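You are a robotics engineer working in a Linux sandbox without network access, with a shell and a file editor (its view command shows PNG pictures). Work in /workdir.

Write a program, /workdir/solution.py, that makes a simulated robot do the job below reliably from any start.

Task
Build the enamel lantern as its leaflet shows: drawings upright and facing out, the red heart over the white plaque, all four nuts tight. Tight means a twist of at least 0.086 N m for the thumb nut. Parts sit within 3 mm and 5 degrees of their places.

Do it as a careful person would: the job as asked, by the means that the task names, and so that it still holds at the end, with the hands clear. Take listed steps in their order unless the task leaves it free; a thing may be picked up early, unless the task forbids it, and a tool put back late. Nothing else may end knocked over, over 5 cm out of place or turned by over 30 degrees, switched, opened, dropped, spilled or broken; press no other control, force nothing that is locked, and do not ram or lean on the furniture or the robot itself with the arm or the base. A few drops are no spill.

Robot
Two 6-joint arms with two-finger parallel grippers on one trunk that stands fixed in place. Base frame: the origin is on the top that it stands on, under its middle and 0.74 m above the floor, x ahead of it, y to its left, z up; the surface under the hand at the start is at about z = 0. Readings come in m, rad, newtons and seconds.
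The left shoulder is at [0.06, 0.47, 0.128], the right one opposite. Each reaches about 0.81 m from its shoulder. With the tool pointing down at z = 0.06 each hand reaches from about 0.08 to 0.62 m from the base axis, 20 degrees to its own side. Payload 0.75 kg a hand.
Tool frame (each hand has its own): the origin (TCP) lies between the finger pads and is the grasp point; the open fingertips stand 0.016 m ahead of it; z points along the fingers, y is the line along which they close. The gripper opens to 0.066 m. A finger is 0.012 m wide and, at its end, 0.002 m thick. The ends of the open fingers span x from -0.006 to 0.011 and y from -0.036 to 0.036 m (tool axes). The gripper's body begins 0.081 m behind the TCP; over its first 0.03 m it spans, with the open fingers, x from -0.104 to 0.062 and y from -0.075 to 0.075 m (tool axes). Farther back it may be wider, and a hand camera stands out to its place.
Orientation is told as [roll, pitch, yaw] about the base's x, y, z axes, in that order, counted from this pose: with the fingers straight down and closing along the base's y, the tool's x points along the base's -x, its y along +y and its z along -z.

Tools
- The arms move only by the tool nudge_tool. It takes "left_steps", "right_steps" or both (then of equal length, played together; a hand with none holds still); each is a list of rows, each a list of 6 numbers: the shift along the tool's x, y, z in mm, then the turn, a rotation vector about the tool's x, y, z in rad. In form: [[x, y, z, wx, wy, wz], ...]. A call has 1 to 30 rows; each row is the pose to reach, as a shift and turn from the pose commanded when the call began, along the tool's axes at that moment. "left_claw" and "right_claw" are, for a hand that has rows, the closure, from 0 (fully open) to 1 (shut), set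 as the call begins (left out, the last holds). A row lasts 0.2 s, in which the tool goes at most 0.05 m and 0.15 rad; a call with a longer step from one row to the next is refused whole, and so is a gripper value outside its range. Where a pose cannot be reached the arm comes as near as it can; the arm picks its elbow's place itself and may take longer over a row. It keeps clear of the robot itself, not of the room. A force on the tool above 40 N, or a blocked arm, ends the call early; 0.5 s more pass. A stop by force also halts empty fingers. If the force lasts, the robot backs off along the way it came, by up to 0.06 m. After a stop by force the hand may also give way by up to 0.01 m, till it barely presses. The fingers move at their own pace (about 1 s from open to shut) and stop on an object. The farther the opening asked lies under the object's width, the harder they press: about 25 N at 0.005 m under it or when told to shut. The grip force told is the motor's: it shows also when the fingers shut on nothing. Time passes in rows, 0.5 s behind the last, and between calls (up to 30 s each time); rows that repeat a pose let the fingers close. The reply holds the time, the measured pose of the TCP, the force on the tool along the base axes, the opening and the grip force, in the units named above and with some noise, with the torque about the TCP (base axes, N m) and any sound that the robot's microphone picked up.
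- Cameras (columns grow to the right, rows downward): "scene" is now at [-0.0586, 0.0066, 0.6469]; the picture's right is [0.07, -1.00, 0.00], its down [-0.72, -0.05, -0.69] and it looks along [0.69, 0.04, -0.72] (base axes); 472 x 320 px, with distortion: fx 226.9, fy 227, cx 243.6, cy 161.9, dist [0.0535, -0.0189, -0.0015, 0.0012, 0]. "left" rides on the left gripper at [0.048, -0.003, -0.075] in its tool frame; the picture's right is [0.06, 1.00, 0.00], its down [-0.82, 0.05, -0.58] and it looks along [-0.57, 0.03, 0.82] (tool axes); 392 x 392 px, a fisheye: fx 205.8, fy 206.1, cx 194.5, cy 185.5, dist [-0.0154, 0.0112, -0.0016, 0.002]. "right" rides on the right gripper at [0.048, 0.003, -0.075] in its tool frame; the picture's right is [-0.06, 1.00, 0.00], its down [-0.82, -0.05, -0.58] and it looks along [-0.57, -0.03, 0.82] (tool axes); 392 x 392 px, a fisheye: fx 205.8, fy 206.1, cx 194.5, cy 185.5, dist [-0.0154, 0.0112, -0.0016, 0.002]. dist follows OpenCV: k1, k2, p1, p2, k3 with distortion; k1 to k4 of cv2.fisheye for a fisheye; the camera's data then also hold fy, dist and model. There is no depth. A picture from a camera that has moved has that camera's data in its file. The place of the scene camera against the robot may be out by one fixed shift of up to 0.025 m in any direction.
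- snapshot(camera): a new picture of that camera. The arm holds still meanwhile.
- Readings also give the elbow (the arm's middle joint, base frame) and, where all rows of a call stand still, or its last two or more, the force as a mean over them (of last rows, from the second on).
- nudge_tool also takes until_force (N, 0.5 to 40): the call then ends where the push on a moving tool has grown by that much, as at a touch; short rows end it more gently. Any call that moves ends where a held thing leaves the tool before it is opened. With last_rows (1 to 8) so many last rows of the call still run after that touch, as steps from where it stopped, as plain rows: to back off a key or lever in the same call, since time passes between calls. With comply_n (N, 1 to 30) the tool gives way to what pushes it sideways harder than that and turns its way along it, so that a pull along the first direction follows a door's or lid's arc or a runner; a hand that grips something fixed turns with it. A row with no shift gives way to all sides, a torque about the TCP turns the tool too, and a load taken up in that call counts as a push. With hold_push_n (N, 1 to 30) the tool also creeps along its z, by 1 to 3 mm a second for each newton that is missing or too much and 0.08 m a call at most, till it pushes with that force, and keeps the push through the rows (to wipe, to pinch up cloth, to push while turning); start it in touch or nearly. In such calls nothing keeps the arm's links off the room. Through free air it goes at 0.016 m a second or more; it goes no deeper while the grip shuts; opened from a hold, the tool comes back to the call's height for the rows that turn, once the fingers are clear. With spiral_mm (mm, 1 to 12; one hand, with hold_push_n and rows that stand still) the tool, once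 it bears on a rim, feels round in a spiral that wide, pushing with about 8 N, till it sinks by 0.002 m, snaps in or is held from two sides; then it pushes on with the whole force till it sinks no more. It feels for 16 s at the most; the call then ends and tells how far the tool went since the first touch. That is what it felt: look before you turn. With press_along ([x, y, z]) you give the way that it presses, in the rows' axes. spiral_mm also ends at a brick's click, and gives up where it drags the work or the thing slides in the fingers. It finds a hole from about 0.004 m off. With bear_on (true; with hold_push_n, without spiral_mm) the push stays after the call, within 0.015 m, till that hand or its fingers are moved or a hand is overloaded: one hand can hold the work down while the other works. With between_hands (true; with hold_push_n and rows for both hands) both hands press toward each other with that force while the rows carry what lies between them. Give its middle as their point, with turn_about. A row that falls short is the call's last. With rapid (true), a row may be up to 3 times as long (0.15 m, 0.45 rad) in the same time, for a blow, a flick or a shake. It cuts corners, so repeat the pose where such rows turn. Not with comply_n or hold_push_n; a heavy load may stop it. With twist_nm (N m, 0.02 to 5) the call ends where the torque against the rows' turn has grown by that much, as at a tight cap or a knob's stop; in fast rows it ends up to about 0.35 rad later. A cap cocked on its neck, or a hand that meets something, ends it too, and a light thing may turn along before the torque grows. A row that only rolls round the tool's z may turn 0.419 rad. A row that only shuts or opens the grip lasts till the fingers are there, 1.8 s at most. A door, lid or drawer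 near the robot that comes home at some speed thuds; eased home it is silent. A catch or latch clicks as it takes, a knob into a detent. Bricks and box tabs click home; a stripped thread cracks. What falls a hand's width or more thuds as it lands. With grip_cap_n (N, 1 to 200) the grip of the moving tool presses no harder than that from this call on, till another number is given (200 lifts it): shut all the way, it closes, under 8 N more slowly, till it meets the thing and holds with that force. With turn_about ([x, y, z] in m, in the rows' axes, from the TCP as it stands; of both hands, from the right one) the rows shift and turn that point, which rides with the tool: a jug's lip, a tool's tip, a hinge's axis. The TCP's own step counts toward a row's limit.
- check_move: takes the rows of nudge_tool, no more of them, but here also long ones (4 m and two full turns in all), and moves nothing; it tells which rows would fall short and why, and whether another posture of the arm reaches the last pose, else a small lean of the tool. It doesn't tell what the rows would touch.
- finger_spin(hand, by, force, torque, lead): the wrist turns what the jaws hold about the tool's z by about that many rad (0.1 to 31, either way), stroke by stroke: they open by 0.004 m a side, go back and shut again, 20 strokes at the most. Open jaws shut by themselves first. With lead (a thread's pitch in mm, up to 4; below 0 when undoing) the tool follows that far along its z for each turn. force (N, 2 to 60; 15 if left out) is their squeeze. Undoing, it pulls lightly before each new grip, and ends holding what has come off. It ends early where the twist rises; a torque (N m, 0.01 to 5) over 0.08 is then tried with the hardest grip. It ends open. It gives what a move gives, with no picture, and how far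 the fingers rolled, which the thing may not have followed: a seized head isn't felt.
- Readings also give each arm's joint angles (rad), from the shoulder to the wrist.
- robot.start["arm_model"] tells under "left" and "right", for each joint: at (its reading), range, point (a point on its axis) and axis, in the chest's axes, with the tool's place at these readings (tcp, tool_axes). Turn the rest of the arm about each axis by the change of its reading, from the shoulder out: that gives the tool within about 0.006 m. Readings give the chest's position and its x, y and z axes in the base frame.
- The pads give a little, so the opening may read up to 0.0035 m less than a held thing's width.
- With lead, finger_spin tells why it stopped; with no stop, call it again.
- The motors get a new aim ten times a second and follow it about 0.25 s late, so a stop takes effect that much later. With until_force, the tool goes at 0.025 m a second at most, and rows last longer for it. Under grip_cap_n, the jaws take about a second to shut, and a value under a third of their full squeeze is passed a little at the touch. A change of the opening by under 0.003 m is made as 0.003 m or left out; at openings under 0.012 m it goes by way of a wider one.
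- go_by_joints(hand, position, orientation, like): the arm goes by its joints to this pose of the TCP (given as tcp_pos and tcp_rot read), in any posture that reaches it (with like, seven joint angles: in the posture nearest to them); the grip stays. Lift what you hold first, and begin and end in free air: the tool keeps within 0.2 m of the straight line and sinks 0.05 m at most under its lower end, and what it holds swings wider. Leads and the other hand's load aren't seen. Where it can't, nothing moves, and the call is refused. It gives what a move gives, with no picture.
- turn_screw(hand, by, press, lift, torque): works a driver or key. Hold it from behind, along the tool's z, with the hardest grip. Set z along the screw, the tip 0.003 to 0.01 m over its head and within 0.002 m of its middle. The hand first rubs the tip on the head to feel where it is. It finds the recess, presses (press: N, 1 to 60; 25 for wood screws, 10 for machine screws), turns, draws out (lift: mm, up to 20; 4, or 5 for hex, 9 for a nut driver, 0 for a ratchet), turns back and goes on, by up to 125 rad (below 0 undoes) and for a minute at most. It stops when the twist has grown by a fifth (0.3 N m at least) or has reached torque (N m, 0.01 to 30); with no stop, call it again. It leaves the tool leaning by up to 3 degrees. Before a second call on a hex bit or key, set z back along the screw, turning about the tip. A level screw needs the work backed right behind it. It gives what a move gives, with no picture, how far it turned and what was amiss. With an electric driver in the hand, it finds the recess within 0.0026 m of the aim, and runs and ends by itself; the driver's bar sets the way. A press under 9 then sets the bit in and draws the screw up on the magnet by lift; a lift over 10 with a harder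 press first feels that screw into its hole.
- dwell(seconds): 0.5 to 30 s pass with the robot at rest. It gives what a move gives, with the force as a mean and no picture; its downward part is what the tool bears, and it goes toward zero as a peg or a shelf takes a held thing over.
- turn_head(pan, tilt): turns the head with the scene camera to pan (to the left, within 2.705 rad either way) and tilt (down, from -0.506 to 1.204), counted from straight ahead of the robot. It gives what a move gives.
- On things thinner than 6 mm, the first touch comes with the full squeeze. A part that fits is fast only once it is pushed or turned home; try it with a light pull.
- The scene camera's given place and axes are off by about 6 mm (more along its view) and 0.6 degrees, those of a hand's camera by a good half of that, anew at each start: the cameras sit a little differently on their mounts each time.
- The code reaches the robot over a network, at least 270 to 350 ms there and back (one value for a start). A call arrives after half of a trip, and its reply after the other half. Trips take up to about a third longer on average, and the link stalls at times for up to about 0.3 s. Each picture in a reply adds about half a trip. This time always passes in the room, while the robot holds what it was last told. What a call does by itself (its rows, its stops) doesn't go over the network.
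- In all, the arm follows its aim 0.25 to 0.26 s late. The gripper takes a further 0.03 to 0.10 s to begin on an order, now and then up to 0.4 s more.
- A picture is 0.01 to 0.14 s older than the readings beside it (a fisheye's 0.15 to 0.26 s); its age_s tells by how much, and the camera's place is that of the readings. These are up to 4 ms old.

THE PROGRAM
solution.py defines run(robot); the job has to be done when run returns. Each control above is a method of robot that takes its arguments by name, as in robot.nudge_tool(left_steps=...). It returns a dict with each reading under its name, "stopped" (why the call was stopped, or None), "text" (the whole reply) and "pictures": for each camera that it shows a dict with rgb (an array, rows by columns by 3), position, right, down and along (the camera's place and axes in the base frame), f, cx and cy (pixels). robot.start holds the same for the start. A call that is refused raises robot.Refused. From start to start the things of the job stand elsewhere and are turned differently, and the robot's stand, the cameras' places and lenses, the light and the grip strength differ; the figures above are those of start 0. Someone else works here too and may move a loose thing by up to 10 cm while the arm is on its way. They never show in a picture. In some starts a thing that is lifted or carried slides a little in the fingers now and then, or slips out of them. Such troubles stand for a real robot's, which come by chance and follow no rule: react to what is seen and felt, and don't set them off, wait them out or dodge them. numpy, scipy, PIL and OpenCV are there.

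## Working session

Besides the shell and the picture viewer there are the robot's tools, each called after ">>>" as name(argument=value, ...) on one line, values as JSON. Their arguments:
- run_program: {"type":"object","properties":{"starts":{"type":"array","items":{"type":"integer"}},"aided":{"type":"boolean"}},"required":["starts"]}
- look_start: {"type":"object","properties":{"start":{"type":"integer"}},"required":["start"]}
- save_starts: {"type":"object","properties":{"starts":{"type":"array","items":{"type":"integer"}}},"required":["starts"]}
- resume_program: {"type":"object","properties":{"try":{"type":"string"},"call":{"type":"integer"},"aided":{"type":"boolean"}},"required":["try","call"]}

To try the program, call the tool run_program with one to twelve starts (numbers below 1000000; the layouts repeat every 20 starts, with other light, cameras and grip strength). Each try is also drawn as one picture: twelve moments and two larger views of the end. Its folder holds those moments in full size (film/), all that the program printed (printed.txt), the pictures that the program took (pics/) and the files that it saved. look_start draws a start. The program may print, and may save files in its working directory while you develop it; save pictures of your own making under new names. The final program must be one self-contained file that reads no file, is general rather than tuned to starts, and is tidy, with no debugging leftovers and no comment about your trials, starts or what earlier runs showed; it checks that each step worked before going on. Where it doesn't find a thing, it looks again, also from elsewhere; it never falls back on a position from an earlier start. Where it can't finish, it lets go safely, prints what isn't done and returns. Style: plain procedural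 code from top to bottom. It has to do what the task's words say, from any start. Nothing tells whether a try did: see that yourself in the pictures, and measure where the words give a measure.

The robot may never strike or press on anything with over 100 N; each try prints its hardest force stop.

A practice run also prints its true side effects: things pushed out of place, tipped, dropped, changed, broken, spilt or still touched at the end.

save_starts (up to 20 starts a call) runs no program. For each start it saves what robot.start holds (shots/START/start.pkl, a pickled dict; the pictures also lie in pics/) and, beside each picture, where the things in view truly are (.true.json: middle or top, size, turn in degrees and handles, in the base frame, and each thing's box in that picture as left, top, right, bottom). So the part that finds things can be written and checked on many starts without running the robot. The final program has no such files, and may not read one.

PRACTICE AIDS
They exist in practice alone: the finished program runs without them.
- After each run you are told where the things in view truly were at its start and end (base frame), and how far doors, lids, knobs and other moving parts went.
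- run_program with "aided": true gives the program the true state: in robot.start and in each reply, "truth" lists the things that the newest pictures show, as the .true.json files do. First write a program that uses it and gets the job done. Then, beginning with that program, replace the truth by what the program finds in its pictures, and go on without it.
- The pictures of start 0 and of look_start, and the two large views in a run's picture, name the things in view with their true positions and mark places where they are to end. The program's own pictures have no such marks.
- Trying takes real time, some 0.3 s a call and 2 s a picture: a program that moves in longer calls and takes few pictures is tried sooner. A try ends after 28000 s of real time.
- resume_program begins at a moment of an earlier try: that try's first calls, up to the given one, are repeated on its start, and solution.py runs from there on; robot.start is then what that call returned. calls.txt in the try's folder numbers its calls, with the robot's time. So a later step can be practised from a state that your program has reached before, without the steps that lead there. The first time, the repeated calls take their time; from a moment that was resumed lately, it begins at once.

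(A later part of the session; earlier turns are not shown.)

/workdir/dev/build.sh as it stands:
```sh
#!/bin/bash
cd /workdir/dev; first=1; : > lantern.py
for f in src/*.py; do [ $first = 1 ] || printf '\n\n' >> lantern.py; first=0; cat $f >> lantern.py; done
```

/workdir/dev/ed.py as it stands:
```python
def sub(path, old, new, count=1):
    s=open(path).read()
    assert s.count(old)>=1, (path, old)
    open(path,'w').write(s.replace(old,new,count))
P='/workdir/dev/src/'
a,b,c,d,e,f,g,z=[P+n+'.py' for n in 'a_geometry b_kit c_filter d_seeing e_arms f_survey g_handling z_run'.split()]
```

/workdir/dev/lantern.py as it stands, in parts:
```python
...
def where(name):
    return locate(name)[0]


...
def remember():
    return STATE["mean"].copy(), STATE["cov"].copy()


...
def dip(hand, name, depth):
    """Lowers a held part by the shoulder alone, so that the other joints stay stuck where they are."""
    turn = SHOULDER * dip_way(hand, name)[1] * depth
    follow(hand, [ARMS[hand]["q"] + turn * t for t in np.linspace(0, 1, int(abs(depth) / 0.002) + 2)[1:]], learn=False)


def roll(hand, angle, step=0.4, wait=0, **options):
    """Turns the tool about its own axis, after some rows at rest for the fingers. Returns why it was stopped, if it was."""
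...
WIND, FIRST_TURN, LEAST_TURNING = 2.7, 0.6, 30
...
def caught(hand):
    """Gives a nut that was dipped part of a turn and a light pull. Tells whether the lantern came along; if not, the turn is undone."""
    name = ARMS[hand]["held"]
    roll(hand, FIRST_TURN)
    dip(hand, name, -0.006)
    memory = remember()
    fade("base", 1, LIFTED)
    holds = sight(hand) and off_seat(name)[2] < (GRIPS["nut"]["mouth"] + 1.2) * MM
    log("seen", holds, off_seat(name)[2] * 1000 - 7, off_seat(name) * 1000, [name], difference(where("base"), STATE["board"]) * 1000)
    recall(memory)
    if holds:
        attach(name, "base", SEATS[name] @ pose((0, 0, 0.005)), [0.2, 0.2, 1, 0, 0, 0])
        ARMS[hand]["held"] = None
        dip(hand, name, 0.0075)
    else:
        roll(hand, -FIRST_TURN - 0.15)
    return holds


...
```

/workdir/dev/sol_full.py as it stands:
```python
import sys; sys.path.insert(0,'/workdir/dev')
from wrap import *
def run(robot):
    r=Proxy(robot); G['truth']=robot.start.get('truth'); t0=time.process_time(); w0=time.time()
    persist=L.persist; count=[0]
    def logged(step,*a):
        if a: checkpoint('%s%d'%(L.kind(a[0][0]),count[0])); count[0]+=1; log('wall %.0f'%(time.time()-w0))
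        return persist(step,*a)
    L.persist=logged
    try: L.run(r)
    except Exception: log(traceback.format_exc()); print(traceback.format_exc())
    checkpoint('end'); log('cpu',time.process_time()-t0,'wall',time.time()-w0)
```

```bash
cd /workdir/dev; cat src/b_kit.py src/c_filter.py src/f_survey.py
```

```text
# ---------------------------------------------------------------- the kit and the hand

# Colours of an upright face and of a top face.
TABLE = np.array([[125.0, 90, 55], [185, 155, 115]])
WALNUT = np.array([[65.0, 42, 31], [105, 76, 68]])
SHADE = np.array([[25.0, 14, 8], [45, 28, 20]])
WAX = np.array([[165.0, 142, 112], [240, 238, 235]])
BRASS = np.array([[140.0, 100, 20]] * 2)
COPPER = np.array([[135.0, 65, 35]] * 2)
ENAMELS = dict(red=[125.0, 38, 22], yellow=[140.0, 110, 25], blue=[70.0, 85, 120], green=[60.0, 100, 45])

POSTS = ["post %d" % i for i in range(1, 5)]
NUTS = ["nut %d" % i for i in range(1, 5)]
PARTS = ["base", "frame", "dome", "light", "cup", "red", "blue", "green", "yellow", *POSTS, *NUTS]
ROUND = ("cup", "light", "nut", "dome")

PITCH = 41
CORNERS = [(PITCH, -PITCH), (-PITCH, -PITCH), (PITCH, PITCH), (-PITCH, PITCH)]
PLATE_TOP, POCKET_FLOOR, RECESS_FLOOR, ROD_TOP = 20, 14, 16.5, 104
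POST_TOP = POCKET_FLOOR + 75
FRAME_TOP = POST_TOP + 8


def panel(name, hidden):
    """A panel above the height that is hidden. On the red one the copper strip hardly shows."""
    bands = [(hidden, 69, ENAMELS[name])] if name == "red" else [(hidden, 54, ENAMELS[name]), (54, 69, COPPER[0])]
    return ([block(0, 0, 0.7, 34.6, z0, z1, np.array([colour] * 2), step=2) for z0, z1, colour in bands]
            + [block(0, y, 0.7, 0.02, hidden, 69, COPPER, step=99) for y in (-34.62, 34.62)])


SHAPES = dict(
    base=[block(0, 0, 58, 58, 6, PLATE_TOP, WALNUT,
                [block(x, y, 9.9, 9.9, POCKET_FLOOR, PLATE_TOP, 0.9 * WALNUT) for x, y in CORNERS]
                + [drum(0, 0, 23, RECESS_FLOOR, PLATE_TOP, 0.9 * WALNUT, step=3)])]
    + [block(-58, 0, 0.5, 17, 8.5, 17.5, WAX)] + [drum(x, y, 2, POCKET_FLOOR, ROD_TOP, BRASS, step=4) for x, y in CORNERS],
    cup=[drum(0, 0, 21.5, 0, 10, BRASS)],
    light=[drum(0, 0, 19, 0, 18, WAX)],
    post=[block(0, 0, 9, 9, 0, 75, WALNUT, [drum(0, 0, 2.65, 0, 75, 0.5 * SHADE)]
                + [block(7.4 * x, 7.4 * y, 1.3 + 0.3 * abs(x), 1.3 + 0.3 * abs(y), 0, 75, SHADE, step=6)
                   for x, y in ((1, 0), (-1, 0), (0, 1), (0, -1))], step=2)],
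    frame=[block(0, 0, 55, 55, 2, 8, WALNUT, [drum(0, 0, 29.75, 2, 8, 0.8 * WALNUT, step=3)]
                 + [drum(x, y, 3, 2, 8, SHADE) for x, y in CORNERS])],
    nut=[drum(0, 0, 10, 0.7, 12.8, BRASS, step=1.5), drum(0, 0, 10, 12.8, 16.5, BRASS, step=1.5, cap=True)],
    dome=[drum(0, 0, 33, 6, 8, COPPER), drum(0, 0, 33, 8, 20.5, COPPER, cap=True), drum(0, 0, 3, 20, 26, BRASS),
          drum(0, 0, 8, 26, 36, BRASS, step=1.5)],
    stand=[block(0, 0, 30, 115, -14, 0, TABLE)],
    rack=[block(0, 0, 48, 95, -4, 13, TABLE)],
    cradle=[block(0, 0, 50, 50, -9, 0, TABLE)],
    trunk=[drum(0, 0, 50, 0, 50, SHADE), drum(0, 0, 35, 50, 300, SHADE)],
    **{name: panel(name, 0) for name in ENAMELS})
RACKED = {name: panel(name, 20) for name in ENAMELS}

# For finding a part: its usual height over the table; the height and radius of the patch that it makes in a picture;
# how that patch differs from its surroundings in brightness, redness and yellowness.
LOOKS = dict(base=(5.5, 20, 55, (-0.35, 0.07, -0.05)), frame=(15, 8, 55, (-0.27, 0.1, -0.03)),
             post=(20, 38, 13, (-0.5, 0.07, 0.06)), cup=(6, 5, 21, (-0.34, 0.08, 0.4)),
             light=(6, 15, 19, (0.57, -0.14, -0.19)), nut=(5, 9, 11, (-0.11, 0.01, 0.2)),
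             dome=(4, 12, 31, (-0.43, 0.25, 0.16)), red=(10, 44, 13, (-0.59, 0.37, 0.05)),
             blue=(10, 37, 10, (-0.33, -0.24, -0.29)), green=(10, 37, 10, (-0.13, -0.31, 0.04)),
             yellow=(10, 37, 10, (-0.01, -0.07, 0.24)))

# Edges of one finger that show against the room, and points that enclose it (tool axes, y from the pad outward).
FINGER_EDGES = [((0.7, 0, 15.9), (7.1, 0, 15.65)), ((-22.2, 5.75, -42.3), (-2.6, 0.35, 12.5)),
                ((9.2, 3.4, 11.9), (17.9, 22.7, -31.8))]
FINGER_PIECES = [[(-1.4, 0, 16), (9.3, 0, 16), (9, 2, 16), (-1.4, 2, 16), (-28, 7, -53), (-22, 8, -78), (20, 5.5, -40),
                  (21, 27, -42), (-28, 28, -53)],
                 [(20, 5.5, -39), (27.5, 5.5, -44), (27.5, 6.5, -53), (21, 8, -78), (20, 29, -39), (28, 29, -44),
                  (28, 29, -53), (21, 34, -78), (-22, 8, -78)]]

# How a part is held: where the pads go on it, its width, the squeeze, the tool's leans (the best first) and the part's
# symmetry; then how far above its seat it begins to engage, how far it must sink to be in, and its play there.
GRIPS = dict(
    base=dict(at=(0, 40.5, 21), width=35, squeeze=200),
    cup=dict(at=(0, 0, 10.5), width=43, squeeze=9, leans=(0, 0.15, 0.3, -0.15), turns=24, mouth=3.5, sinks=0.5, play=1.0),
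    light=dict(at=(0, 0, 15), width=38, squeeze=7, leans=(0, 0.15, 0.3, -0.15), turns=24, mouth=9, sinks=2.3, play=0.9),
    post=dict(at=(0, 0, 58), width=18, squeeze=200, leans=(0.45, 0.6, 0.3, 0), turns=4, mouth=ROD_TOP - POCKET_FLOOR, sinks=2.3, play=0.9),
    frame=dict(at=(0, 42.5, 0), width=25, squeeze=200, leans=(0, 0.2, 0.35), turns=4, mouth=ROD_TOP - POST_TOP, sinks=2.3, play=0.8),
    nut=dict(at=(-1.5, 0, 8.5), width=20, squeeze=200, leans=(0,), turns=24, mouth=ROD_TOP - FRAME_TOP, sinks=0.6, play=0.9),
    dome=dict(at=(0, 0, 31), width=16, squeeze=200, leans=(0, 0.2, 0.4), turns=24, mouth=6, sinks=2.3, play=1.0),
    **{name: dict(at=(0, 0, 51), width=2, squeeze=200, leans=(0.4, 0.2, 0, -0.2, -0.4), turns=1, mouth=70, sinks=2.3, play=0.9)
       for name in ENAMELS})
PADS = np.array([1.5, 0, 11]) * MM
# ---------------------------------------------------------------- the filter

def reserve(spread):
    n = len(STATE["mean"])
    STATE["mean"] = np.r_[STATE["mean"], np.zeros(len(spread))]
    STATE["cov"] = block_diag(STATE["cov"], np.diag((np.array(spread) * MM) ** 2))
    return slice(n, n + len(spread))


def fade(name, kept, spread):
    """Keeps a share of what is known of a frame's error and adds fresh doubt along its own axes."""
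    slot = FRAMES[name]["slot"]
    STATE["mean"][slot] *= kept
    STATE["cov"][slot] *= kept
    STATE["cov"][:, slot] *= kept
    STATE["cov"][slot, slot] += np.diag((np.array(spread) * MM) ** 2)


def attach(name, parent, local, spread):
    if name not in FRAMES:
        FRAMES[name] = dict(slot=reserve(np.zeros(6)), solids=SHAPES.get(kind(name), []))
    FRAMES[name].update(parent=parent, local=local)
    fade(name, 0, spread)


def kind(name):
    return name.split()[0]


def forward(hand, q):
    """The tool's pose at these joint angles and the joints' twists."""
    arm = ARMS[hand]
    R, t, axes, points = np.eye(3), np.zeros(3), [], []
    for axis, point, angle in zip(arm["axes"], arm["points"], q - arm["at"]):
        axes.append(R @ axis)
        points.append(R @ point + t)
        R = R @ rot(axis * angle)
        t = points[-1] - R @ point
    return pose(t, R) @ arm["tool"], np.vstack([np.cross(points, axes).T, np.transpose(axes)])


def true_forward(hand, q):
    """Like forward, with the arm's errors (joint offsets, sag, place and tilt of its foot); also their twists."""
    errors = STATE["mean"][ARMS[hand]["slot"]]
    M, J = forward(hand, q)
    bend = np.c_[np.eye(6), np.diag(at_point(J, M[:3, 3])[2])[:, 1:3]]
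    M, J = forward(hand, q + bend @ errors[:8])
    return pose(errors[8:11], rot([*errors[11:], 0])) @ M, np.c_[J @ bend, np.eye(6)[:, :5]]


def solve(model, hand, goal, q):
    """Joint angles near q that bring the tool to the goal, or None."""
    for _ in range(25):
        M, J = model(hand, q)
        J, miss = at_point(J[:, :6], M[:3, 3]), difference(goal, M)
        if np.abs(miss).max() < 2e-5:
            return q
        step = np.linalg.solve(J.T @ J + 1e-6 * np.eye(6), J.T @ miss)
        q = q + step / max(1, np.abs(step).max() / 0.4)
    return None


def locate(name):
    """A frame's pose, and its twist by each of the filter's unknowns."""
    frame = FRAMES[name]
    M, J = locate(frame["parent"]) if frame["parent"] else (np.eye(4), np.zeros((6, len(STATE["mean"]))))
    if name in ARMS:
        M, J[:, ARMS[name]["slot"]] = true_forward(name, ARMS[name]["q"])
    error = STATE["mean"][frame["slot"]]
    M = M @ frame["local"] @ pose(error[:3], rot(error[3:]))
    J[:, frame["slot"]] = at_point(np.kron(np.eye(2), M[:3, :3]), -M[:3, 3])
    return M, J


def where(name):
    return locate(name)[0]


def all_poses():
    return {name: where(name) for name in FRAMES if FRAMES[name]["solids"]}


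def relative(name, other):
    """How the filter's unknowns move one frame against another, as twists about the first one's origin."""
    M, twists = locate(name)
    return at_point(twists - locate(other)[1] if other else twists, M[:3, 3])


def observe(H, miss, spread):
    shared = STATE["cov"] @ H.T
    gain = shared @ np.linalg.inv(H @ shared + np.diag((np.array(spread) * MM) ** 2))
    STATE["mean"] += gain @ miss
    STATE["cov"] -= gain @ shared.T


def remember():
    return STATE["mean"].copy(), STATE["cov"].copy()


def recall(memory):
    STATE["mean"], STATE["cov"] = memory[0].copy(), memory[1].copy()
# ---------------------------------------------------------------- finding the kit

def known(name):
    return bool(FRAMES.get(name, {}).get("solids"))


def fitted(name):
    return FRAMES.get(name, {}).get("parent") == "base"


def loose_parts():
    return [name for name in PARTS[1:] if not FRAMES.get(name, {}).get("parent")]


def look_round(wanted):
    """Finds all loose parts anew from the head. What is wanted and not seen from there, the hands look for."""
    for hand in HANDS:
        park(hand)
    pic = picture("scene")
    for name in loose_parts():
        FRAMES.get(name, {}).update(solids=[])
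    if not known("base") or see_lantern(pic, SHOVED) < CLEAR and not any(map(fitted, POSTS)):
        find(pic, "base")
    for name in loose_parts():
        find(pic, name)
    for x, y in ((0.2, 0.12), (0.35, 0.15), (0.3, 0.33), (0.15, 0.25)):
        for hand in HANDS:
            if all(known(name) for name in wanted):
                return
            travel(hand, tool_pose(x, y * ARMS[hand]["side"], 0.2, -0.8 * ARMS[hand]["side"], -0.2))
            pic = picture(hand)
            for name in wanted:
                known(name) or find(pic, name)
            park(hand)


def look_for(wanted):
    for _ in range(3):
        look_round(wanted)
        if all(map(known, wanted)):
            return
    raise RuntimeError("nowhere to be seen: " + ", ".join(kind(name) for name in wanted if not known(name)))


def survey():
    """Finds the parts, then takes the measure of both arms on the base and its neighbours."""
    for hand in HANDS:
        measure(prepare(hand, STATE["robot"].start["pictures"][hand]), hand)
    for hand in HANDS:
        park(hand)
        for opening in (0.02, OPEN):
            set_opening(hand, opening)
            measure(picture(hand), hand)
    look_for(["base", "frame", *ENAMELS, *POSTS])
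    for hand in HANDS:
        x, y, _ = where("base")[:3, 3]
        side = ARMS[hand]["side"]
        for dx, dy, z, yaw, lean in ((0, 0.06, 0.2, -0.9, 0.2), (0.02, 0.14, 0.16, 0.0, 0.0), (0, 0.06, 0.15, -1.57, 0.4)):
            travel(hand, tool_pose(x + dx, y + side * dy, z, side * yaw, lean))
            pic = picture(hand)
            for name in ("base", "frame", *POSTS):
                measure(pic, name, least=0.55)
        park(hand)
    turn, STATE["board"] = heading(where("base")), where("base")
    for rack, parts in (("stand", POSTS), ("rack", ENAMELS), ("cradle", ["frame"])):
        attach(rack, None, upright(*np.mean([where(name)[:3, 3] for name in parts], 0), turn), np.zeros(6))
```

```bash
cd /workdir/dev; cat src/d_seeing.py; cat wrap.py; cat stat.py; cat sol_steps.py
```

```text
# ---------------------------------------------------------------- seeing

DIM, FAINT, CLEAR = 0.3, 0.34, 0.45


def finger_points(hand, points, side):
    return (np.array(points) * MM + [0, ARMS[hand]["opening"] / 2, 0]) * [1, side, 1]


def blind_spots(pic, hand):
    """The pixels of a hand's picture that show fingers or lie outside the lens."""
    height, width = pic["rgb"].shape[:2]
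    v, u = np.mgrid[:height, :width]
    mask = ((np.hypot(u - pic["cx"], v - pic["cy"]) > pic["f"]) | (v > 0.86 * height)).astype(np.uint8)
    for owner, side, piece in product(HANDS, (1, -1), FINGER_PIECES):
        P = carry(inverse(where(hand + " lens")) @ where(owner), finger_points(owner, piece, side))
        if owner == hand or P[:, 2].min() > 0:
            P = P + np.linspace(0, 0.5, 5)[:, None, None, None] * (P[:, None] - P)
            cv2.fillConvexPoly(mask, cv2.convexHull(project(pic, P.reshape(-1, 3)).round().astype(np.int32)), 1)
    return cv2.dilate(mask, np.ones((5, 5))) > 0


def prepare(camera, pic):
    """Readies a picture for measuring; its lens frame takes up the small errors that belong to it alone."""
    if camera == "scene":
        attach("scene lens", "scene mount", from_axes(pic["position"], [pic["right"], pic["down"], pic["along"]]),
               [0.1] * 3 + [0.5] * 3)
        blind = np.zeros(pic["rgb"].shape[:2], bool)
    else:
        attach(camera + " lens", camera + " mount", np.eye(4), [0.05] * 3 + [0.6] * 3)
        blind = blind_spots(pic, camera)
    return dict(pic, lens=camera + " lens", blind=blind, image=cv2.GaussianBlur(pic["rgb"].astype(np.float32), (0, 0), 0.6))


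def picture(camera):
    return prepare(camera, STATE["robot"].snapshot(camera=camera)["pictures"][camera])


def in_picture(pic, M, edges):
    """Edge points of a frame at pose M: their pixels, their normals there and how they move with the frame."""
    lens = where(pic["lens"])
    R, P = lens[:3, :3], carry(M, edges[:, :3])
    local = carry(inverse(lens), P)
    uv = project(pic, local)
    slope = np.stack([(project(pic, local + 1e-6 * R[k]) - uv) / 1e-6 for k in range(3)], 2)
    tangent = np.einsum("nij,nj->ni", slope, edges[:, 3:] @ M[:3, :3].T)
    normal = unit(tangent)[:, ::-1] * [-1, 1]
    slope = np.einsum("ni,nij->nj", normal, slope)
    return dict(uv=uv, normal=normal, slope=np.c_[slope, np.cross(P - M[:3, 3], slope)], depth=norm(local),
                weight=np.minimum(1.5 * norm(tangent) * norm(local) / pic["f"], 1) * (local[:, 2] > 0))


def only(edges, keep):
    return {key: value[keep] for key, value in edges.items()}


def finger_edges(pic, hand):
    lines = [line(*finger_points(hand, ends, side)[::side], 2 * MM) for side in (1, -1) for ends in FINGER_EDGES]
    edges = in_picture(pic, where(hand), np.vstack(lines))
    return dict(edges, step=np.full((len(edges["uv"]), 3), -0.577))


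def part_edges(pic, name):
    """The visible edge points of a part, with the step in colour that each should show."""
    poses, lens = all_poses(), where(pic["lens"])
    eye = lens[:3, 3]
    edges = outline(FRAMES[name]["solids"], carry(inverse(poses[name]), eye))
    edges = in_picture(pic, poses[name], edges)
    size = np.array(pic["blind"].shape[::-1])
    u, v = np.clip(edges["uv"].round(), 0, size - 1).astype(int).T
    edges = only(edges, (edges["uv"] > 4).all(1) & (edges["uv"] < size - 5).all(1) & (edges["weight"] > 0.2) & ~pic["blind"][v, u])
    if not len(edges["uv"]):
        return dict(edges, step=np.zeros((0, 3)))
    across = np.vstack([edges["uv"] + k * edges["normal"] for k in (-1.1, -0.1, 0.1, 1.1)])
    depth, owner, colour = cast(poses, eye, rays(pic, across) @ lens[:3, :3].T)
    tones = np.log(colour + 20).reshape(4, -1, 3)
    step, blurred = tones[2] - tones[1], tones[3] - tones[0]
    in_sight = (depth.reshape(4, -1)[1:3].max(0) > 0.995 * edges["depth"]) & (owner.reshape(4, -1)[1:3] == name).any(0)
    return only(dict(edges, step=unit(blurred)), in_sight & (norm(blurred) > 0.3) & (norm(blurred - step) < 0.7 * norm(blurred)))


def edge_peaks(image, edges, reach):
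    """For each expected edge point the best steps across it: offsets in pixels and strengths up to 1."""
    s = np.arange(-reach - 1, reach + 1.01, 0.5)
    normal = edges["normal"]
    grid = edges["uv"][:, None] + s[:, None] * normal[:, None]
    profile = 0
    for k in (-1, 0, 1):
        q = (grid + k * normal[:, None, ::-1] * [1, -1]).astype(np.float32)
        profile = profile + cv2.remap(image, q[..., 0], q[..., 1], cv2.INTER_CUBIC, borderMode=cv2.BORDER_REPLICATE) / 3
    shade = edges["step"].mean(1, keepdims=True)
    hue = edges["step"] - shade
    rise = profile[:, 2:] - profile[:, :-2]
    tint = norm(np.cross(profile[:, 2:], profile[:, :-2])) / (cv2.blur(norm(profile), (13, 1))[:, 1:-1] + 1)
    size = np.hypot(norm(rise), tint * (1 + 6 * norm(hue)[:, None]))
    a, b, c = size[:, :-2], size[:, 1:-1], size[:, 2:]
    offset = s[2:-2] + 0.25 * (a - c) / np.minimum(a - 2 * b + c, -1e-6)
    change = rise[:, 1:-1] / (profile[:, 2:-2] + 25)
    strength = np.hypot(1.7 * np.maximum(change.mean(2) * np.sign(shade), 0),
                        2.5 * np.maximum(np.einsum("nkc,nc->nk", change, hue / (norm(hue)[:, None] + 0.03)), 0))
    strength = np.where((b >= a) & (b > c), strength, 0)
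    best = np.argsort(-strength, 1)[:, :2 + reach // 8]
    offset, strength = np.take_along_axis(offset, best, 1), np.take_along_axis(strength, best, 1)
    return np.where(strength > 0, offset, 99), strength ** 2 / (strength ** 2 + 0.06 ** 2) * edges["weight"][:, None]


def best_match(J, offset, strength, start, tries):
    """The unknowns (standard normal beforehand) that lay most edge points on a step; also weights and fits."""
    count, size = J.shape
    X = np.vstack([start, RANDOM.normal(size=(tries, size)) * RANDOM.uniform(0.3, 1.6, (tries, 1))])
    wide = ((3, 40), (2.5, 30), (2, 20), (1.5, 15), (1.1, 10), (0.8, 8)) if tries else ()
    rows = np.arange(count)
    offset, strength = offset.astype(np.float32), strength.astype(np.float32)
    for width, keep in wide + ((0.8, 5), (0.6, 3), (0.5, 1), (0.5, 1), (0.5, 1)):
        fits = strength / (1 + ((offset - (X @ J.T).astype(np.float32)[..., None]) / width) ** 2)
        top = fits.max(2)
        i = np.argsort(0.5 * (X * X).sum(1) - top.sum(1))[:keep]
        pick = fits[i].argmax(2)
        weight = top[i] ** 2 / np.maximum(strength[rows, pick], 1e-6) / width ** 2 / 4
        X = np.linalg.solve((J.T * weight[:, None]) @ J + np.eye(size), ((weight * offset[rows, pick]) @ J)[..., None])[..., 0]
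    return X[0], weight[0], top[i[0]]


def shape_doubt(pic, name):
    """The covariance of a part's seeming pose that comes of the errors in its outline."""
    size = max([solid["half"].max() for solid in FRAMES[name]["solids"]], default=np.inf)
    depth = difference(where(name), where(pic["lens"])) * [1, 1, 1, 0, 0, 0] * 0.2 * MM / size
    return np.outer(depth, depth) + np.diag((np.array([0.08] * 3 + [0.7] * 3) * MM) ** 2)


def measure(pic, *names, least=CLEAR):
    """Lays parts (or a hand's fingers) on the picture. Returns the share of their edges that fit, and learns from it if that is enough."""
    H = np.vstack([relative(name, pic["lens"]) for name in names])
    shared = STATE["cov"] @ H.T
    root = np.linalg.cholesky(H @ shared + block_diag(*[shape_doubt(pic, name) for name in names]))
    gain = np.linalg.solve(root, shared.T).T
    before, x, due, score = STATE["mean"].copy(), np.zeros(len(H)), 0.0, 0.0
    for most, tries in ((36, 500), (5, 30), (2, 0)):
        parts = [finger_edges(pic, name) if name in ARMS else part_edges(pic, name) for name in names]
        edges = {key: np.concatenate([part[key] for part in parts]) for key in parts[0]}
        if len(edges["uv"]) < 10:
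            STATE["mean"] = before
            return 0.0
        J = block_diag(*[part["slope"] for part in parts]) @ root
        reach = int(np.clip(3.5 * np.percentile(norm(J), 90) + 2, 2, most))
        offset, strength = edge_peaks(pic["image"], edges, reach)
        x, weight, top = best_match(J, offset + (J @ x)[:, None], strength, x, min(tries, 4 * reach * reach))
        STATE["mean"] = before + gain @ x
        due = max(0.85 * due, edges["weight"].sum())
        score = top.sum() / due
    if score < least:
        STATE["mean"] = before
    else:
        STATE["cov"] -= gain @ (np.eye(len(H)) - np.linalg.inv(J.T * weight @ J + np.eye(len(H)))) @ gain.T
    return score


def patches(pic, name):
    """Places where the picture, laid flat, shows a patch like the part's, the clearest first."""
    z, height, radius, contrast = LOOKS[kind(name)]
    x, y = np.mgrid[0.0:0.58:0.0025, -0.5:0.55:0.0025]
    points = np.dstack([x, y, (z + height) * MM + 0 * x])
    uv = project(pic, carry(inverse(where(pic["lens"])), points)).astype(np.float32)
    c = np.log(pic["image"] + 12)
    layers = np.dstack([c[..., 1], c[..., 0] - c[..., 1], c[..., 1] - c[..., 2], np.ones_like(c[..., 0])])
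    flat = cv2.remap(layers * ~pic["blind"][..., None], uv[..., 0], uv[..., 1], cv2.INTER_LINEAR)
    length = 22 * (name in ENAMELS)
    n = int((1.5 * radius + 6 + length) / 2.5)
    dx, dy = 2.5 * np.abs(np.mgrid[-n:n + 1, -n:n + 1])
    d = np.hypot(dx, np.maximum(dy - length, 0))
    inner, outer = [cv2.filter2D(flat, -1, zone / zone.sum()) for zone in (d < radius, (d > 1.15 * radius + 3) & (d <= 1.5 * radius + 6))]
    seen = (inner / (inner[..., 3:] + 1e-6) - outer / (outer[..., 3:] + 1e-6))[..., :3] / [0.1, 0.035, 0.04]
    wanted = np.array(contrast) / [0.1, 0.035, 0.04]
    amount = seen @ wanted / (wanted @ wanted)
    fit = np.minimum(amount, 0.8 + 0.2 * amount) - 0.8 * norm(seen - amount[..., None] * wanted) / norm(wanted)
    fit = np.where((inner[..., 3] > 0.7) & (outer[..., 3] > 0.5), fit, 0)
    peaks = (fit >= cv2.dilate(fit, np.ones((n, n)))) & (fit > 0.25)
    order = np.argsort(-fit[peaks])[:30]
    return points[peaks][order] - [0, 0, height * MM], fit[peaks][order]


def suppose(pic, name, M):
    """Sets a part down at about this pose, as seen from the picture's lens."""
    turn = [0, 0, 0] if kind(name) in ROUND else [0, 50 * (name in ENAMELS), 80]
    attach(name, None, M, [100, 100, 3 if kind(name) in ROUND else 0.5] + turn)
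    FRAMES[name]["solids"] = RACKED.get(name, SHAPES[kind(name)])
    observe(relative(name, pic["lens"])[:2], np.zeros(2), [4 + LOOKS[kind(name)][1] / 4] * 2)


def find(pic, name):
    """Seeks a part anywhere in the picture, apart from where other parts are known to be. Tells whether it was found."""
    FRAMES.get(name, {}).update(solids=[])
    others = {other: M for other, M in all_poses().items() if other in PARTS and FRAMES[other]["parent"] != name}
    eye = where(pic["lens"])[:3, 3]
    least = 0.65 if name in NUTS else 0.38
    best, most = None, 0.0
    for spot, clearness in zip(*patches(pic, name)):
        middle = spot + [0, 0, LOOKS[kind(name)][1] * MM]
        nearby = unit(middle + np.r_[np.zeros((1, 3)), 0.005 * np.eye(3)[:2], -0.005 * np.eye(3)[:2]] - eye)
        if (cast(others, eye, nearby)[1] != "table").sum() > 2 or clearness < most:
            continue
        suppose(pic, name, pose(spot))
        before = remember()
        score = measure(pic, name, least=0)
        if score > least and score ** 2 * clearness > most and all(norm(M[:2, 3] - where(name)[:2, 3]) > 0.016 for M in others.values()):
            best, most = upright(*where(name)[:2, 3], spot[2], heading(where(name))), score ** 2 * clearness
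        recall(before)
        FRAMES[name]["solids"] = []
    if best is not None:
        suppose(pic, name, best)
        measure(pic, name, least=least)
    return best is not None


def follow_up(pic, names, loose, little, much, least=CLEAR):
    """Measures parts whose frame (loose) has shifted by a little since the last look, or perhaps by much or by more."""
    fade(loose, 1, little)
    before = remember()
    best, after = measure(pic, *names, least=min(least, FAINT)), remember()
    for times in (1, 3):
        if times == 1 or best < 0.62:
            recall(before)
            fade(loose, 1, np.array(much) * times)
            score = measure(pic, *names, least=least)
            if score > max(best + 0.04, least):
                best, after = score, remember()
    recall(after)
    return best
"""dev wrapper: logging, overlays, checkpoints"""
import sys,os,pickle,time,copy,glob,traceback
sys.path.insert(0,'/workdir/dev')
import numpy as np, cv2
import lantern as L
import dbg
np.set_printoptions(precision=1,suppress=True,linewidth=220)
NM={'base':'lantern base','frame':'top frame','post':'grooved post','cup':'candle cup','light':'tea light','nut':'thumb nut','dome':'copper dome','red':'red heart panel','blue':'blue flower panel','green':'green leaf panel','yellow':'yellow star panel'}
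G=dict(n=0,t=0,truth=None,pic=None,depth=0)
LOG=open('log.txt','w',buffering=1)
def log(*a): print('[%d %.0fs]'%(G['n'],G['t']),*[truth_err(['base']+x) if type(x)==list and x and type(x[0])==str else x for x in a],file=LOG)
L.log=log
class Proxy:
    def __init__(s,r): s._r=r; s.start=r.start; s.Refused=r.Refused
    def __getattr__(s,k):
        f=getattr(s._r,k)
        def g(**kw):
            flush(); r=f(**kw); G['n']+=1; G['t']=r.get('time_s',G['t'])
            if 'truth' in r: G['truth']=r['truth']
            x=[(a,r[a]) for a in r if 'reach' in a or 'sound' in a or 'heard' in a or 'left the' in a]
            if r.get('stopped') or x: log('!!',k,r.get('stopped'),x)
            if k not in('nudge_tool','snapshot'): log(k,kw,'\n'+'\n'.join(l for l in r['text'].split('\n') if not any(w in l for w in('chest','elbow','joint angles','head pan'))))
            return r
        return g
def state(): return dict(S={k:v for k,v in L.STATE.items() if k!='robot'},F=L.FRAMES,A=L.ARMS,E=L.SEATS,n=G['n'])
def restore(d,robot=None):
    L.STATE.clear(); L.STATE.update(d['S'],robot=robot); L.FRAMES.clear(); L.FRAMES.update(d['F']); L.ARMS.clear(); L.ARMS.update(d['A']); G['n']=d['n']; L.SEATS.update(d.get('E',{}))
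    for n,f in L.FRAMES.items():
        if f['solids']: f['solids']=L.RACKED[n] if n in L.RACKED and not f['parent'] else L.SHAPES[L.kind(n)]
def dump(obj,path):
    keep={n:f['solids'] for n,f in L.FRAMES.items()}
    for f in L.FRAMES.values(): f['solids']=[1] if f['solids'] else []
    pickle.dump(obj,open(path,'wb'))
    for n,f in L.FRAMES.items(): f['solids']=keep[n]
def flush():
    if G['pic'] is None: return
    pic,cam,sc=G['pic']; G['pic']=None
    log('pic',cam,' '.join('%s=%.2f'%(n.replace(' ','') if '+' not in n else 'lantern',v) for n,v in sc.items()))
    os.makedirs('ov',exist_ok=True); dump(dict(state(),cam=cam,pic=dict({k:v for k,v in pic.items() if k not in('image','blind','rgb')},png=cv2.imencode('.png',pic['rgb'])[1]),names=sorted(set('+'.join(sc).split('+'))-{''})),'ov/%03d.pkl'%G['n'])
def truth_err(names):
    out=[]; B=L.where('base')
    for n in names:
        if not L.known(n) or not G['truth']: continue
        p=L.where(n)[:3,3]; c=[t for t in G['truth'] if t['name']==NM[L.kind(n)]]
        if c:
            t=min(c,key=lambda t:L.norm(p[:2]-t['centre'][:2])); out.append('%s%s'%(n.replace(' ',''),np.r_[p[:2]-t['centre'][:2],p[2]-t['foot_top_z'][0]]*1000)+(str((t['centre'],t['foot_top_z'],t['yaw'],t['tilt'])) if len(names)<3 else ''))
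    return ' '.join(out)
_pic,_measure,_follow=L.picture,L.measure,L.follow
def picture(cam):
    p=_pic(cam); G['pic']=(p,cam,{}); return p
def measure(pic,*names,**k):
    s=_measure(pic,*names,**k)
    if G['pic'] and s>0: G['pic'][2]['+'.join(names)]=s
    return s
_fu=L.follow_up
def follow_up(pic,names,*a):
    s=_fu(pic,names,*a)
    if G['pic'] and s>0: G['pic'][2]['+'.join(names)]=s
    return s
L.follow_up=follow_up
def follow(hand,path,**k):
    goal=L.forward(hand,path[-1])[0]; r=_follow(hand,path,**k); a=L.ARMS[hand]; who=sys._getframe(1).f_code.co_name
    log(who,hand[0],len(path),'at',L.where(hand)[:3,3]*1000,'miss',L.difference(L.forward(hand,a['q'])[0],goal)[:3]*1000,'dq',(a['q']-path[-1])*1000,'F',np.array(L.STATE['reading'][hand+'_wrist_force']),'op %.1f'%(a['opening']*1000))
    return r
_centre=L.centre_on
def centre(hand,name):
    _centre(hand,name); log('true',truth_err(['base',name]))
L.picture,L.measure,L.follow,L.centre_on=picture,measure,follow,centre
def checkpoint(tag):
    flush(); log('CHECKPOINT',tag); dump(dict(state(),tag=tag,t=G['t']),'ck_%s.pkl'%tag.replace(' ',''))
def begin(robot,resume=None):
    r=Proxy(robot); G['truth']=robot.start.get('truth')
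    if resume and robot.start.get('time_s',1)>0.01: restore(pickle.load(open('/workdir/runs/'+resume,'rb')),r)
    else: L.set_up(r)
    return r
import sys,re,glob,collections
for run in sorted(sum([glob.glob('/workdir/runs/'+p) for p in sys.argv[1:]],[]),key=lambda r:int(r.split('start')[1])):
    out=[];cur=None
    for l in open(run+'/log.txt'):
        m=re.search(r'CHECKPOINT ([a-z]+)',l)
        if m: cur=[m.group(1)[:2],0,0,'']; out.append(cur)
        elif cur:
            if 'line_up' in l: cur[1]+=1
            if 'NOT IN' in l: cur[3]+='n'
            if 'FAIL' in l: cur[3]+='F'
            if 'passed its limit' in l: cur[3]+='!'
            if 'left the tool' in l: cur[3]+='L'
            if '] home' in l: cur[2]+=1
            if 'plan pass' in l: cur[3]+='p'
            if '] stroke' in l: cur[2]+=1
    print(run.split('/')[-1][4:],' '.join('%s%d%s%s'%(a,b,'h%d'%c if c>1 else '',d[:8]) for a,b,c,d in out[:-1]), re.search(r'^\[.*?\]',l).group(0) if l.startswith('[') else '')
import sys; sys.path.insert(0,'/workdir/dev')
from wrap import *
from lantern import *
RESUME='033_start5/ck_nut13.pkl'
N=2
def run(robot):
    r=begin(robot,RESUME); t0=time.process_time()
    try:
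        for f in FRAMES.values():
            if f['parent']=='base': f['done']=True
        done=sum(f['parent']=='base' for f in FRAMES.values())
        for i,(names,seat) in list(enumerate(steps()))[done:done+N]:
            checkpoint('%s%d'%(kind(names[0]),i)); L.persist(L.fit,names,seat)
        checkpoint('end'); log('cpu',time.process_time()-t0)
    except Exception: log(traceback.format_exc())
    flush()
```

```bash
cd /workdir; grep -nE "dip |dipped|seen|stroke|centre|true|line_up|!!" runs/034_start5/log.txt | cut -c1-260 | head -80
```

```text
16:[636 1538s] line_up nut 3 [ -1.   -3.3 -11.    1.4   1.   -8.7] sd [ 0.2  0.4  0.5 30.4  9.4  8.9]
20:[639 1544s] line_up nut 3 [ 1.  -1.  -0.3 -9.9  0.3  1.1] sd [ 0.2  0.4  0.5 30.3  9.4  9. ]
24:[642 1550s] line_up nut 3 [-1.7  0.4  0.8 -0.5 -0.6  0.3] sd [ 0.2  0.5  0.6 30.1  9.6  9.2]
28:[645 1555s] line_up nut 3 [-0.8  0.3 -0.6 -2.4  1.9 -1.7] sd [ 0.2  0.4  0.6 29.9  9.6  9.3]
30:[646 1559s] dip l 5 at [275.6  46.3 127.9] miss [ 0.3 -1.   5.9] dq [-1.1 -9.1 -5.4  3.2  1.7 -1.4] F [-2.2  4.7  0. ] op 19.0
31:[646 1559s] dipped 0.5636919458075823
32:[648 1563s] dip l 4 at [276.4  47.7 125.9] miss [-0.1  0.1 -6.2] dq [-0.6 11.3  2.4  1.6 -2.4 -3.7] F [ 0.6 -2.  -4.5] op 18.7
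34:[650 1563s] seen True -1.6025917047409823 [   0.5    1.1    5.4    7.4   12.5 -586.1] base[-5.5  0.7 -1.2]([0.241, 0.003, 0.057], [0.006, 0.109], -88.0, 0) nut3[-4.5  1.2  0.2]([0.28, 0.046, 0.115], [0.107, 0.123], -164.0, 0) [ 6.1 -3.4 -0.4  1.9  2.2 12.2]
36:[651 1567s] dip l 4 at [276.5  47.6 125.9] miss [ 0.2 -0.1  7.6] dq [ -0.7 -12.6  -5.2   1.3   6.    1. ] F [ 1.4 -0.9  7.8] op 18.7
38:[654 1578s] stroke 4.797909198298351 None [-0.04, -0.02, 0.05]
40:[658 1586s] centre [  1.   -0.3  -5.1 -31.3 -14.5  -0.2] nut [0.1 0.1 5.9] 0.6014839867325948
43:[660 1590s] centre [ 0.4  1.  -0.3  2.6 -1.7  0. ] nut [0.1 0.1 6. ] 0.6223388407260516
44:[660 1590s] true base[-5.4  0.9 -1.4]([0.241, 0.003, 0.057], [0.006, 0.109], -88.0, 0) nut3[-6.   0.5  1.6]([0.281, 0.046, 0.114], [0.106, 0.123], -81.0, 0)
46:[662 1598s] stroke 10.17531199888672 None [0.1, -0.02, 0.07]
48:[666 1606s] centre [-1.2  1.1  0.1  7.5  1.4 -0. ] nut [0.1 0.1 5.7] 0.6210105817760216
49:[666 1606s] true base[-5.3 -0.  -1.4]([0.241, 0.004, 0.057], [0.006, 0.109], -87.0, 0) nut3[-4.9 -0.3  2.3]([0.28, 0.047, 0.114], [0.105, 0.122], -27.0, 0)
51:[668 1614s] stroke 15.56348205097492 None [0.11, -0.02, 0.09]
53:[672 1622s] centre [-2.2 -0.5  1.6  3.4  0.5 -0. ] nut [0.1 0.1 5.2] 0.5825703036082666
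56:[674 1626s] centre [-0.1 -0.5  0.2 -3.7  2.9  0. ] nut [0.1 0.1 5. ] 0.6119496821462139
57:[674 1626s] true base[-5.5 -0.1 -1.4]([0.242, 0.005, 0.057], [0.006, 0.109], -87.0, 0) nut3[-5.4 -0.   1.6]([0.281, 0.048, 0.113], [0.105, 0.121], 25.0, 0)
59:[676 1634s] stroke 20.94453502797564 None [0.07, -0.02, 0.05]
61:[680 1642s] centre [-0.5 -0.5  0.1 -6.2  1.2  0. ] nut [0.1 0.1 4.5] 0.6052833280844182
62:[680 1642s] true base[-5.  -0.8 -1.4]([0.242, 0.006, 0.057], [0.006, 0.109], -87.0, 0) nut3[-4.9  0.1  2.1]([0.281, 0.048, 0.112], [0.104, 0.121], 76.0, 0)
64:[682 1649s] stroke 26.332479013149886 None [0.07, -0.01, 0.05]
66:[686 1656s] centre [-1.2  0.9  0.2 -0.7  0.1  0. ] nut [0.1 0.2 3.6] 0.6237518138898395
67:[686 1656s] true base[-4.9 -0.7 -1.4]([0.242, 0.006, 0.057], [0.006, 0.109], -87.0, 0) nut3[-4.7 -0.7  2.2]([0.281, 0.049, 0.112], [0.103, 0.12], 128.0, 0)
69:[688 1665s] stroke 31.71692480921947 None [0.16, -0.04, 0.1]
71:[692 1673s] centre [-0.1 -0.3 -0.3 -7.7 -3.8 -0. ] nut [0.1 0.2 3. ] 0.6049929599064809
72:[692 1673s] true base[-4.8 -0.6 -1.4]([0.242, 0.006, 0.057], [0.006, 0.109], -87.0, 0) nut3[-4.6  0.4  1.6]([0.281, 0.048, 0.111], [0.103, 0.119], 180.0, 0)
74:[694 1682s] stroke 37.108471612364774 None [0.07, -0.18, 0.07]
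76:[698 1690s] centre [-1.6  1.   0.1 -4.4 -0.2  0. ] nut [0.1 0.2 2.4] 0.5921257065737243
79:[700 1695s] centre [ 0.1  0.5 -0.3 -0.9  0.8  0. ] nut [0.1 0.2 2.3] 0.6323750015983306
80:[700 1695s] true base[-4.3 -1.2 -1.4]([0.242, 0.007, 0.057], [0.006, 0.109], -87.0, 0) nut3[-4.5 -0.9  1.9]([0.281, 0.05, 0.11], [0.102, 0.119], -130.0, 0)
82:[702 1699s] !! nudge_tool stopped in row 3 (left hand): the torque grew by the amount asked; the commanded pose is now the measured one []
83:[702 1699s] stroke 37.702870205017135 stopped in row 3 (left hand): the torque grew by the amount asked; the commanded pose is now the measured one [0.1, -0.04, -0.33]
85:[705 1703s] centre [-0.3  0.5 -0.4 -4.4  3.5  0. ] nut [0.1 0.3 2. ] 0.5476743371564714
86:[705 1703s] true base[-4.2 -0.9 -1.4]([0.242, 0.007, 0.057], [0.006, 0.109], -87.0, 0) nut3[-4.4 -0.5  1.6]([0.281, 0.05, 0.11], [0.102, 0.118], -170.0, 0)
88:[707 1706s] centre [  0.3  -0.5  -0.8 -10.8  -0.9   0. ] nut [0.1 0.2 1.9] 0.6014243131420027
89:[707 1706s] true base[-4.  -0.7 -1.4]([0.242, 0.007, 0.057], [0.006, 0.109], -87.0, 0) nut3[-4.2 -0.3  1.5]([0.281, 0.05, 0.11], [0.102, 0.118], -170.0, 0)
91:[709 1712s] !! nudge_tool stopped in row 3 (left hand): the torque grew by the amount asked; the commanded pose is now the measured one []
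92:[709 1712s] stroke 37.759460443596566 stopped in row 3 (left hand): the torque grew by the amount asked; the commanded pose is now the measured one [0.11, -0.05, -0.23]
111:[730 1760s] line_up nut 4 [-5.5  0.8 -8.6 -1.2 20.7  0.3] sd [ 0.2  0.5  0.6 20.8  7.7  7.1]
115:[733 1766s] line_up nut 4 [-0.1 -0.6  0.1 -3.2 -0.2  4.2] sd [ 0.2  0.4  0.5 20.8  7.8  7.2]
117:[734 1770s] dip l 5 at [195.9  46.9 127.1] miss [ 0.6 -0.1  4.8] dq [ 1.1 -8.7 -3.  -5.4  3.1  2.1] F [-1.5  5.2 -0.2] op 18.7
118:[734 1770s] dipped -0.6198221859685182
119:[736 1774s] dip l 4 at [197.   46.7 127.3] miss [ 0.4  0.5 -5.8] dq [ 0.6 12.9  0.4 -4.   1.4  1.3] F [ 0.8 -3.1 -5.6] op 18.7
121:[738 1774s] seen True -0.9726411165839961 [   0.4    0.8    6.    12.     2.9 -587.8] base[-4.4 -0.2 -1.4]([0.243, 0.007, 0.057], [0.006, 0.109], -87.0, 0) nut4[-7.7 82.5  5.7]([0.204, -0.036, 0.11], [0.102, 0.119], -145.0, 0) [ 9.2 -0.3 -0.7  0.2  2.7 21.
123:[739 1779s] dip l 4 at [197.1  47.  127. ] miss [0.2 0.2 7.3] dq [  0.1 -15.2  -1.3  -1.6   2.9  -0.6] F [-0.8  2.6  4.7] op 18.7
125:[742 1791s] stroke 4.791351482650782 None [-0.07, 0.04, 0.11]
127:[746 1799s] centre [ -0.2   0.4  -6.7 -27.   12.1   0.1] nut [0.  0.  6.2] 0.6645047831656102
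130:[748 1803s] centre [ 0.2  0.1 -0.8  1.6  3.  -0. ] nut [0.  0.1 6.2] 0.6968415779574935
131:[748 1803s] true base[-4.4 -0.3 -1.4]([0.243, 0.007, 0.057], [0.006, 0.109], -87.0, 0) nut4[-8.2 81.9  5.8]([0.204, -0.036, 0.11], [0.102, 0.118], -145.0, 0)
133:[750 1813s] stroke 10.167891492718871 None [-0.05, 0.08, 0.04]
135:[754 1820s] centre [-0.5 -0.  -1.   2.4  4.4 -0. ] nut [0.  0.1 5.8] 0.6990900779972392
136:[754 1820s] true base[-4.4 -0.4 -1.4]([0.243, 0.007, 0.057], [0.006, 0.109], -87.0, 0) nut4[-8.1 82.   5.5]([0.204, -0.036, 0.11], [0.102, 0.118], -145.0, 0)
138:[756 1830s] stroke 15.552105069082305 None [-0.02, 0.09, 0.07]
140:[760 1837s] centre [-0.1 -0.4 -1.1  1.6  2.9 -0. ] nut [0.  0.1 5.1] 0.7020665285559203
141:[760 1837s] true base[-4.3  0.6 -1.4]([0.243, 0.006, 0.057], [0.006, 0.109], -87.0, 0) nut4[-8.  81.9  4.7]([0.204, -0.036, 0.11], [0.102, 0.118], -145.0, 0)
143:[762 1845s] stroke 20.93648248394925 None [-0.14, 0.08, 0.06]
145:[766 1852s] centre [-0.3 -0.5 -1.2  0.5  4.  -0. ] nut [0.  0.1 4.3] 0.7053919953395297
146:[766 1852s] true base[-4.2  0.4 -1.4]([0.243, 0.006, 0.057], [0.006, 0.109], -87.0, 0) nut4[-7.9 82.8  4. ]([0.204, -0.037, 0.11], [0.102, 0.118], -145.0, 0)
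148:[768 1862s] stroke 26.324304376012634 None [-0.15, 0.03, 0.07]
150:[772 1869s] centre [ 1.4  1.4 -1.3  1.7  5.  -0. ] nut [0.  0.1 3.7] 0.7235632039347986
153:[774 1874s] centre [ 0.1  1.1 -1.4  4.1  2.7 -0. ] nut [0.  0.1 3.6] 0.6797445535239113
156:[776 1878s] centre [-0.4  1.5 -0.7  1.2  1.1 -0. ] nut [0.  0.1 3.6] 0.6854848689630035
157:[776 1878s] true base[-4.1  1.  -1.4]([0.244, 0.007, 0.057], [0.006, 0.109], -88.0, 0) nut4[-7.2 82.8  3.3]([0.205, -0.035, 0.11], [0.102, 0.118], -146.0, 0)
159:[778 1887s] stroke 31.694075540953587 None [-0.08, 0.06, 0.06]
161:[782 1895s] centre [-0.7  0.8 -0.3  2.8  3.1 -0. ] nut [0.  0.2 3.1] 0.6739039887490685
162:[782 1895s] true base[-3.9  0.5 -1.4]([0.244, 0.007, 0.057], [0.006, 0.109], -88.0, 0) nut4[-7.  82.5  2.7]([0.205, -0.035, 0.11], [0.102, 0.118], -146.0, 0)
164:[784 1904s] stroke 37.074338936908354 None [-0.04, 0.02, 0.05]
166:[788 1912s] centre [-0.5  0.9  0.4  0.7  3.7 -0. ] nut [0.1 0.2 2.2] 0.7380460423604374
167:[788 1912s] true base[-4.5 -0.8 -1.4]([0.245, 0.008, 0.057], [0.006, 0.109], -89.0, 0) nut4[-6.  81.8  1.9]([0.205, -0.034, 0.11], [0.102, 0.118], -147.0, 0)
169:[790 1916s] !! nudge_tool stopped in row 3 (left hand): the torque grew by the amount asked; the commanded pose is now the measured one []
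170:[790 1916s] stroke 37.495442493374654 stopped in row 3 (left hand): the torque grew by the amount asked; the commanded pose is now the measured one [0.07, 0.09, -0.26]
172:[793 1920s] centre [ 2.3  2.   0.6  2.2 -1.1 -0. ] nut [0.1 0.2 2.2] 0.5419419977852222
175:[795 1925s] centre [ 0.2 -1.7 -0.2  0.1 -4.3  0. ] nut [0.1 0.2 2.3] 0.5455697482825497
176:[795 1925s] true base[-4.8  0.4 -1.4]([0.244, 0.006, 0.057], [0.006, 0.109], -92.0, 0) nut4[-1.3 83.   1.9]([0.201, -0.034, 0.11], [0.102, 0.118], -150.0, 0)
178:[797 1928s] centre [ 0.9 -1.9 -0.1 -3.8 -4.6 -0. ] nut [0.1 0.2 2.2] 0.5814095589116796
181:[799 1933s] centre [-0.1 -1.6  0.1 -3.7 -4.5 -0. ] nut [0.1 0.3 2.1] 0.5721984013788424
182:[799 1933s] true base[-4.8  0.7 -1.4]([0.244, 0.006, 0.057], [0.006, 0.109], -92.0, 0) nut4[-1.3 83.3  1.8]([0.201, -0.034, 0.11], [0.102, 0.118], -150.0, 0)
```

```bash
cd /workdir/dev; cat src/a_geometry.py | head -120
```

```text
"""Builds the enamel lantern as its leaflet shows.

Poses are 4 x 4 matrices in the base frame, in metres; shapes and spreads are written in mm and mrad.
One Kalman filter holds the errors of both arms, of the cameras' mounts and of every part's pose. It is fed by
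laying the parts' known outlines on the edges in the pictures.
"""
from itertools import product

import cv2
import numpy as np
from scipy.linalg import block_diag
from scipy.spatial import cKDTree
from scipy.spatial.transform import Rotation

MM = 0.001
HANDS = ("left", "right")
OTHER = dict(left="right", right="left")
RANDOM = np.random.default_rng(0)
STATE = {}
FRAMES = {}
ARMS = {}
SEATS = {}


# ---------------------------------------------------------------- poses and cameras

def rot(w):
    return cv2.Rodrigues(np.asarray(w, float))[0]


def pose(p=(0, 0, 0), R=None):
    M = np.eye(4)
    M[:3, 3] = p
    if R is not None:
        M[:3, :3] = R
    return M


def upright(x, y, z, yaw=0.0):
    return pose((x, y, z), rot((0, 0, yaw)))


def heading(M):
    return np.arctan2(M[1, 0], M[0, 0])


def wrapped(angle):
    return (angle + np.pi) % (2 * np.pi) - np.pi


def ease(t):
    t = np.clip(t, 0, 1)
    return t * t * (3 - 2 * t)


def inverse(M):
    return pose(-M[:3, :3].T @ M[:3, 3], M[:3, :3].T)


def carry(M, points):
    return np.asarray(points) @ M[:3, :3].T + M[:3, 3]


def shifted(M, twist):
    return pose(M[:3, 3] + twist[:3], rot(twist[3:]) @ M[:3, :3])


def raised(M, height):
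    return pose((0, 0, height)) @ M


def difference(A, B):
    return np.r_[A[:3, 3] - B[:3, 3], Rotation.from_matrix(A[:3, :3] @ B[:3, :3].T).as_rotvec()]


def at_point(twists, p):
    """Twists about the origin (one a column), told as twists about the point p."""
    return np.vstack([twists[:3] + np.cross(twists[3:].T, p).T, twists[3:]])


def norm(v):
    return np.linalg.norm(v, axis=-1)


def unit(v):
    return v / (norm(v)[..., None] + 1e-12)


def from_axes(position, axes):
    u, _, v = np.linalg.svd(np.array(axes).T)
    return pose(position, u @ v)


def project(pic, P):
    x, y, z = P[..., 0], P[..., 1], P[..., 2]
    k = pic["dist"]
    if pic["model"] == "fisheye":
        r = np.hypot(x, y) + 1e-12
        t = np.arctan2(r, z)
        q = np.minimum(t, 1.5) ** 2
        s = t * (1 + q * (k[0] + q * (k[1] + q * (k[2] + q * k[3])))) / r
        a, b = x * s, y * s
    else:
        x, y = x / np.maximum(z, 1e-3), y / np.maximum(z, 1e-3)
        q = np.minimum(x * x + y * y, 2.5)
        s = 1 + q * (k[0] + q * (k[1] + q * k[4]))
        a = x * s + 2 * k[2] * x * y + k[3] * (q + 2 * x * x)
        b = y * s + k[2] * (q + 2 * y * y) + 2 * k[3] * x * y
    return np.stack([pic["f"] * a + pic["cx"], pic["fy"] * b + pic["cy"]], -1)


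def rays(pic, uv):
    a = (np.asarray(uv, float).reshape(-1, 2) - [pic["cx"], pic["cy"]]) / [pic["f"], pic["fy"]]
    k = pic["dist"]
    if pic["model"] != "fisheye":
        a = cv2.undistortPoints(a[:, None], np.eye(3), np.array(k))[:, 0]
        return unit(np.c_[a, np.ones(len(a))])
    t = d = norm(a)
    for _ in range(4):
        q = t * t
```

```bash
cd /workdir/dev; python - <<'E'
from ed import *
sub(g,'''    roll(hand, FIRST_TURN)
    dip(hand, name, -0.006)
    memory = remember()
''','''    roll(hand, FIRST_TURN)
    low = where(hand)[2, 3]
    dip(hand, name, -0.009)
    memory = remember()
''')
sub(g,'''        dip(hand, name, 0.0075)
''','''        dip(hand, name, max(where(hand)[2, 3] - low, 0) + 0.003)
''')
E
bash build.sh; cp sol_full.py ../solution.py
```

```text
(no output)
```

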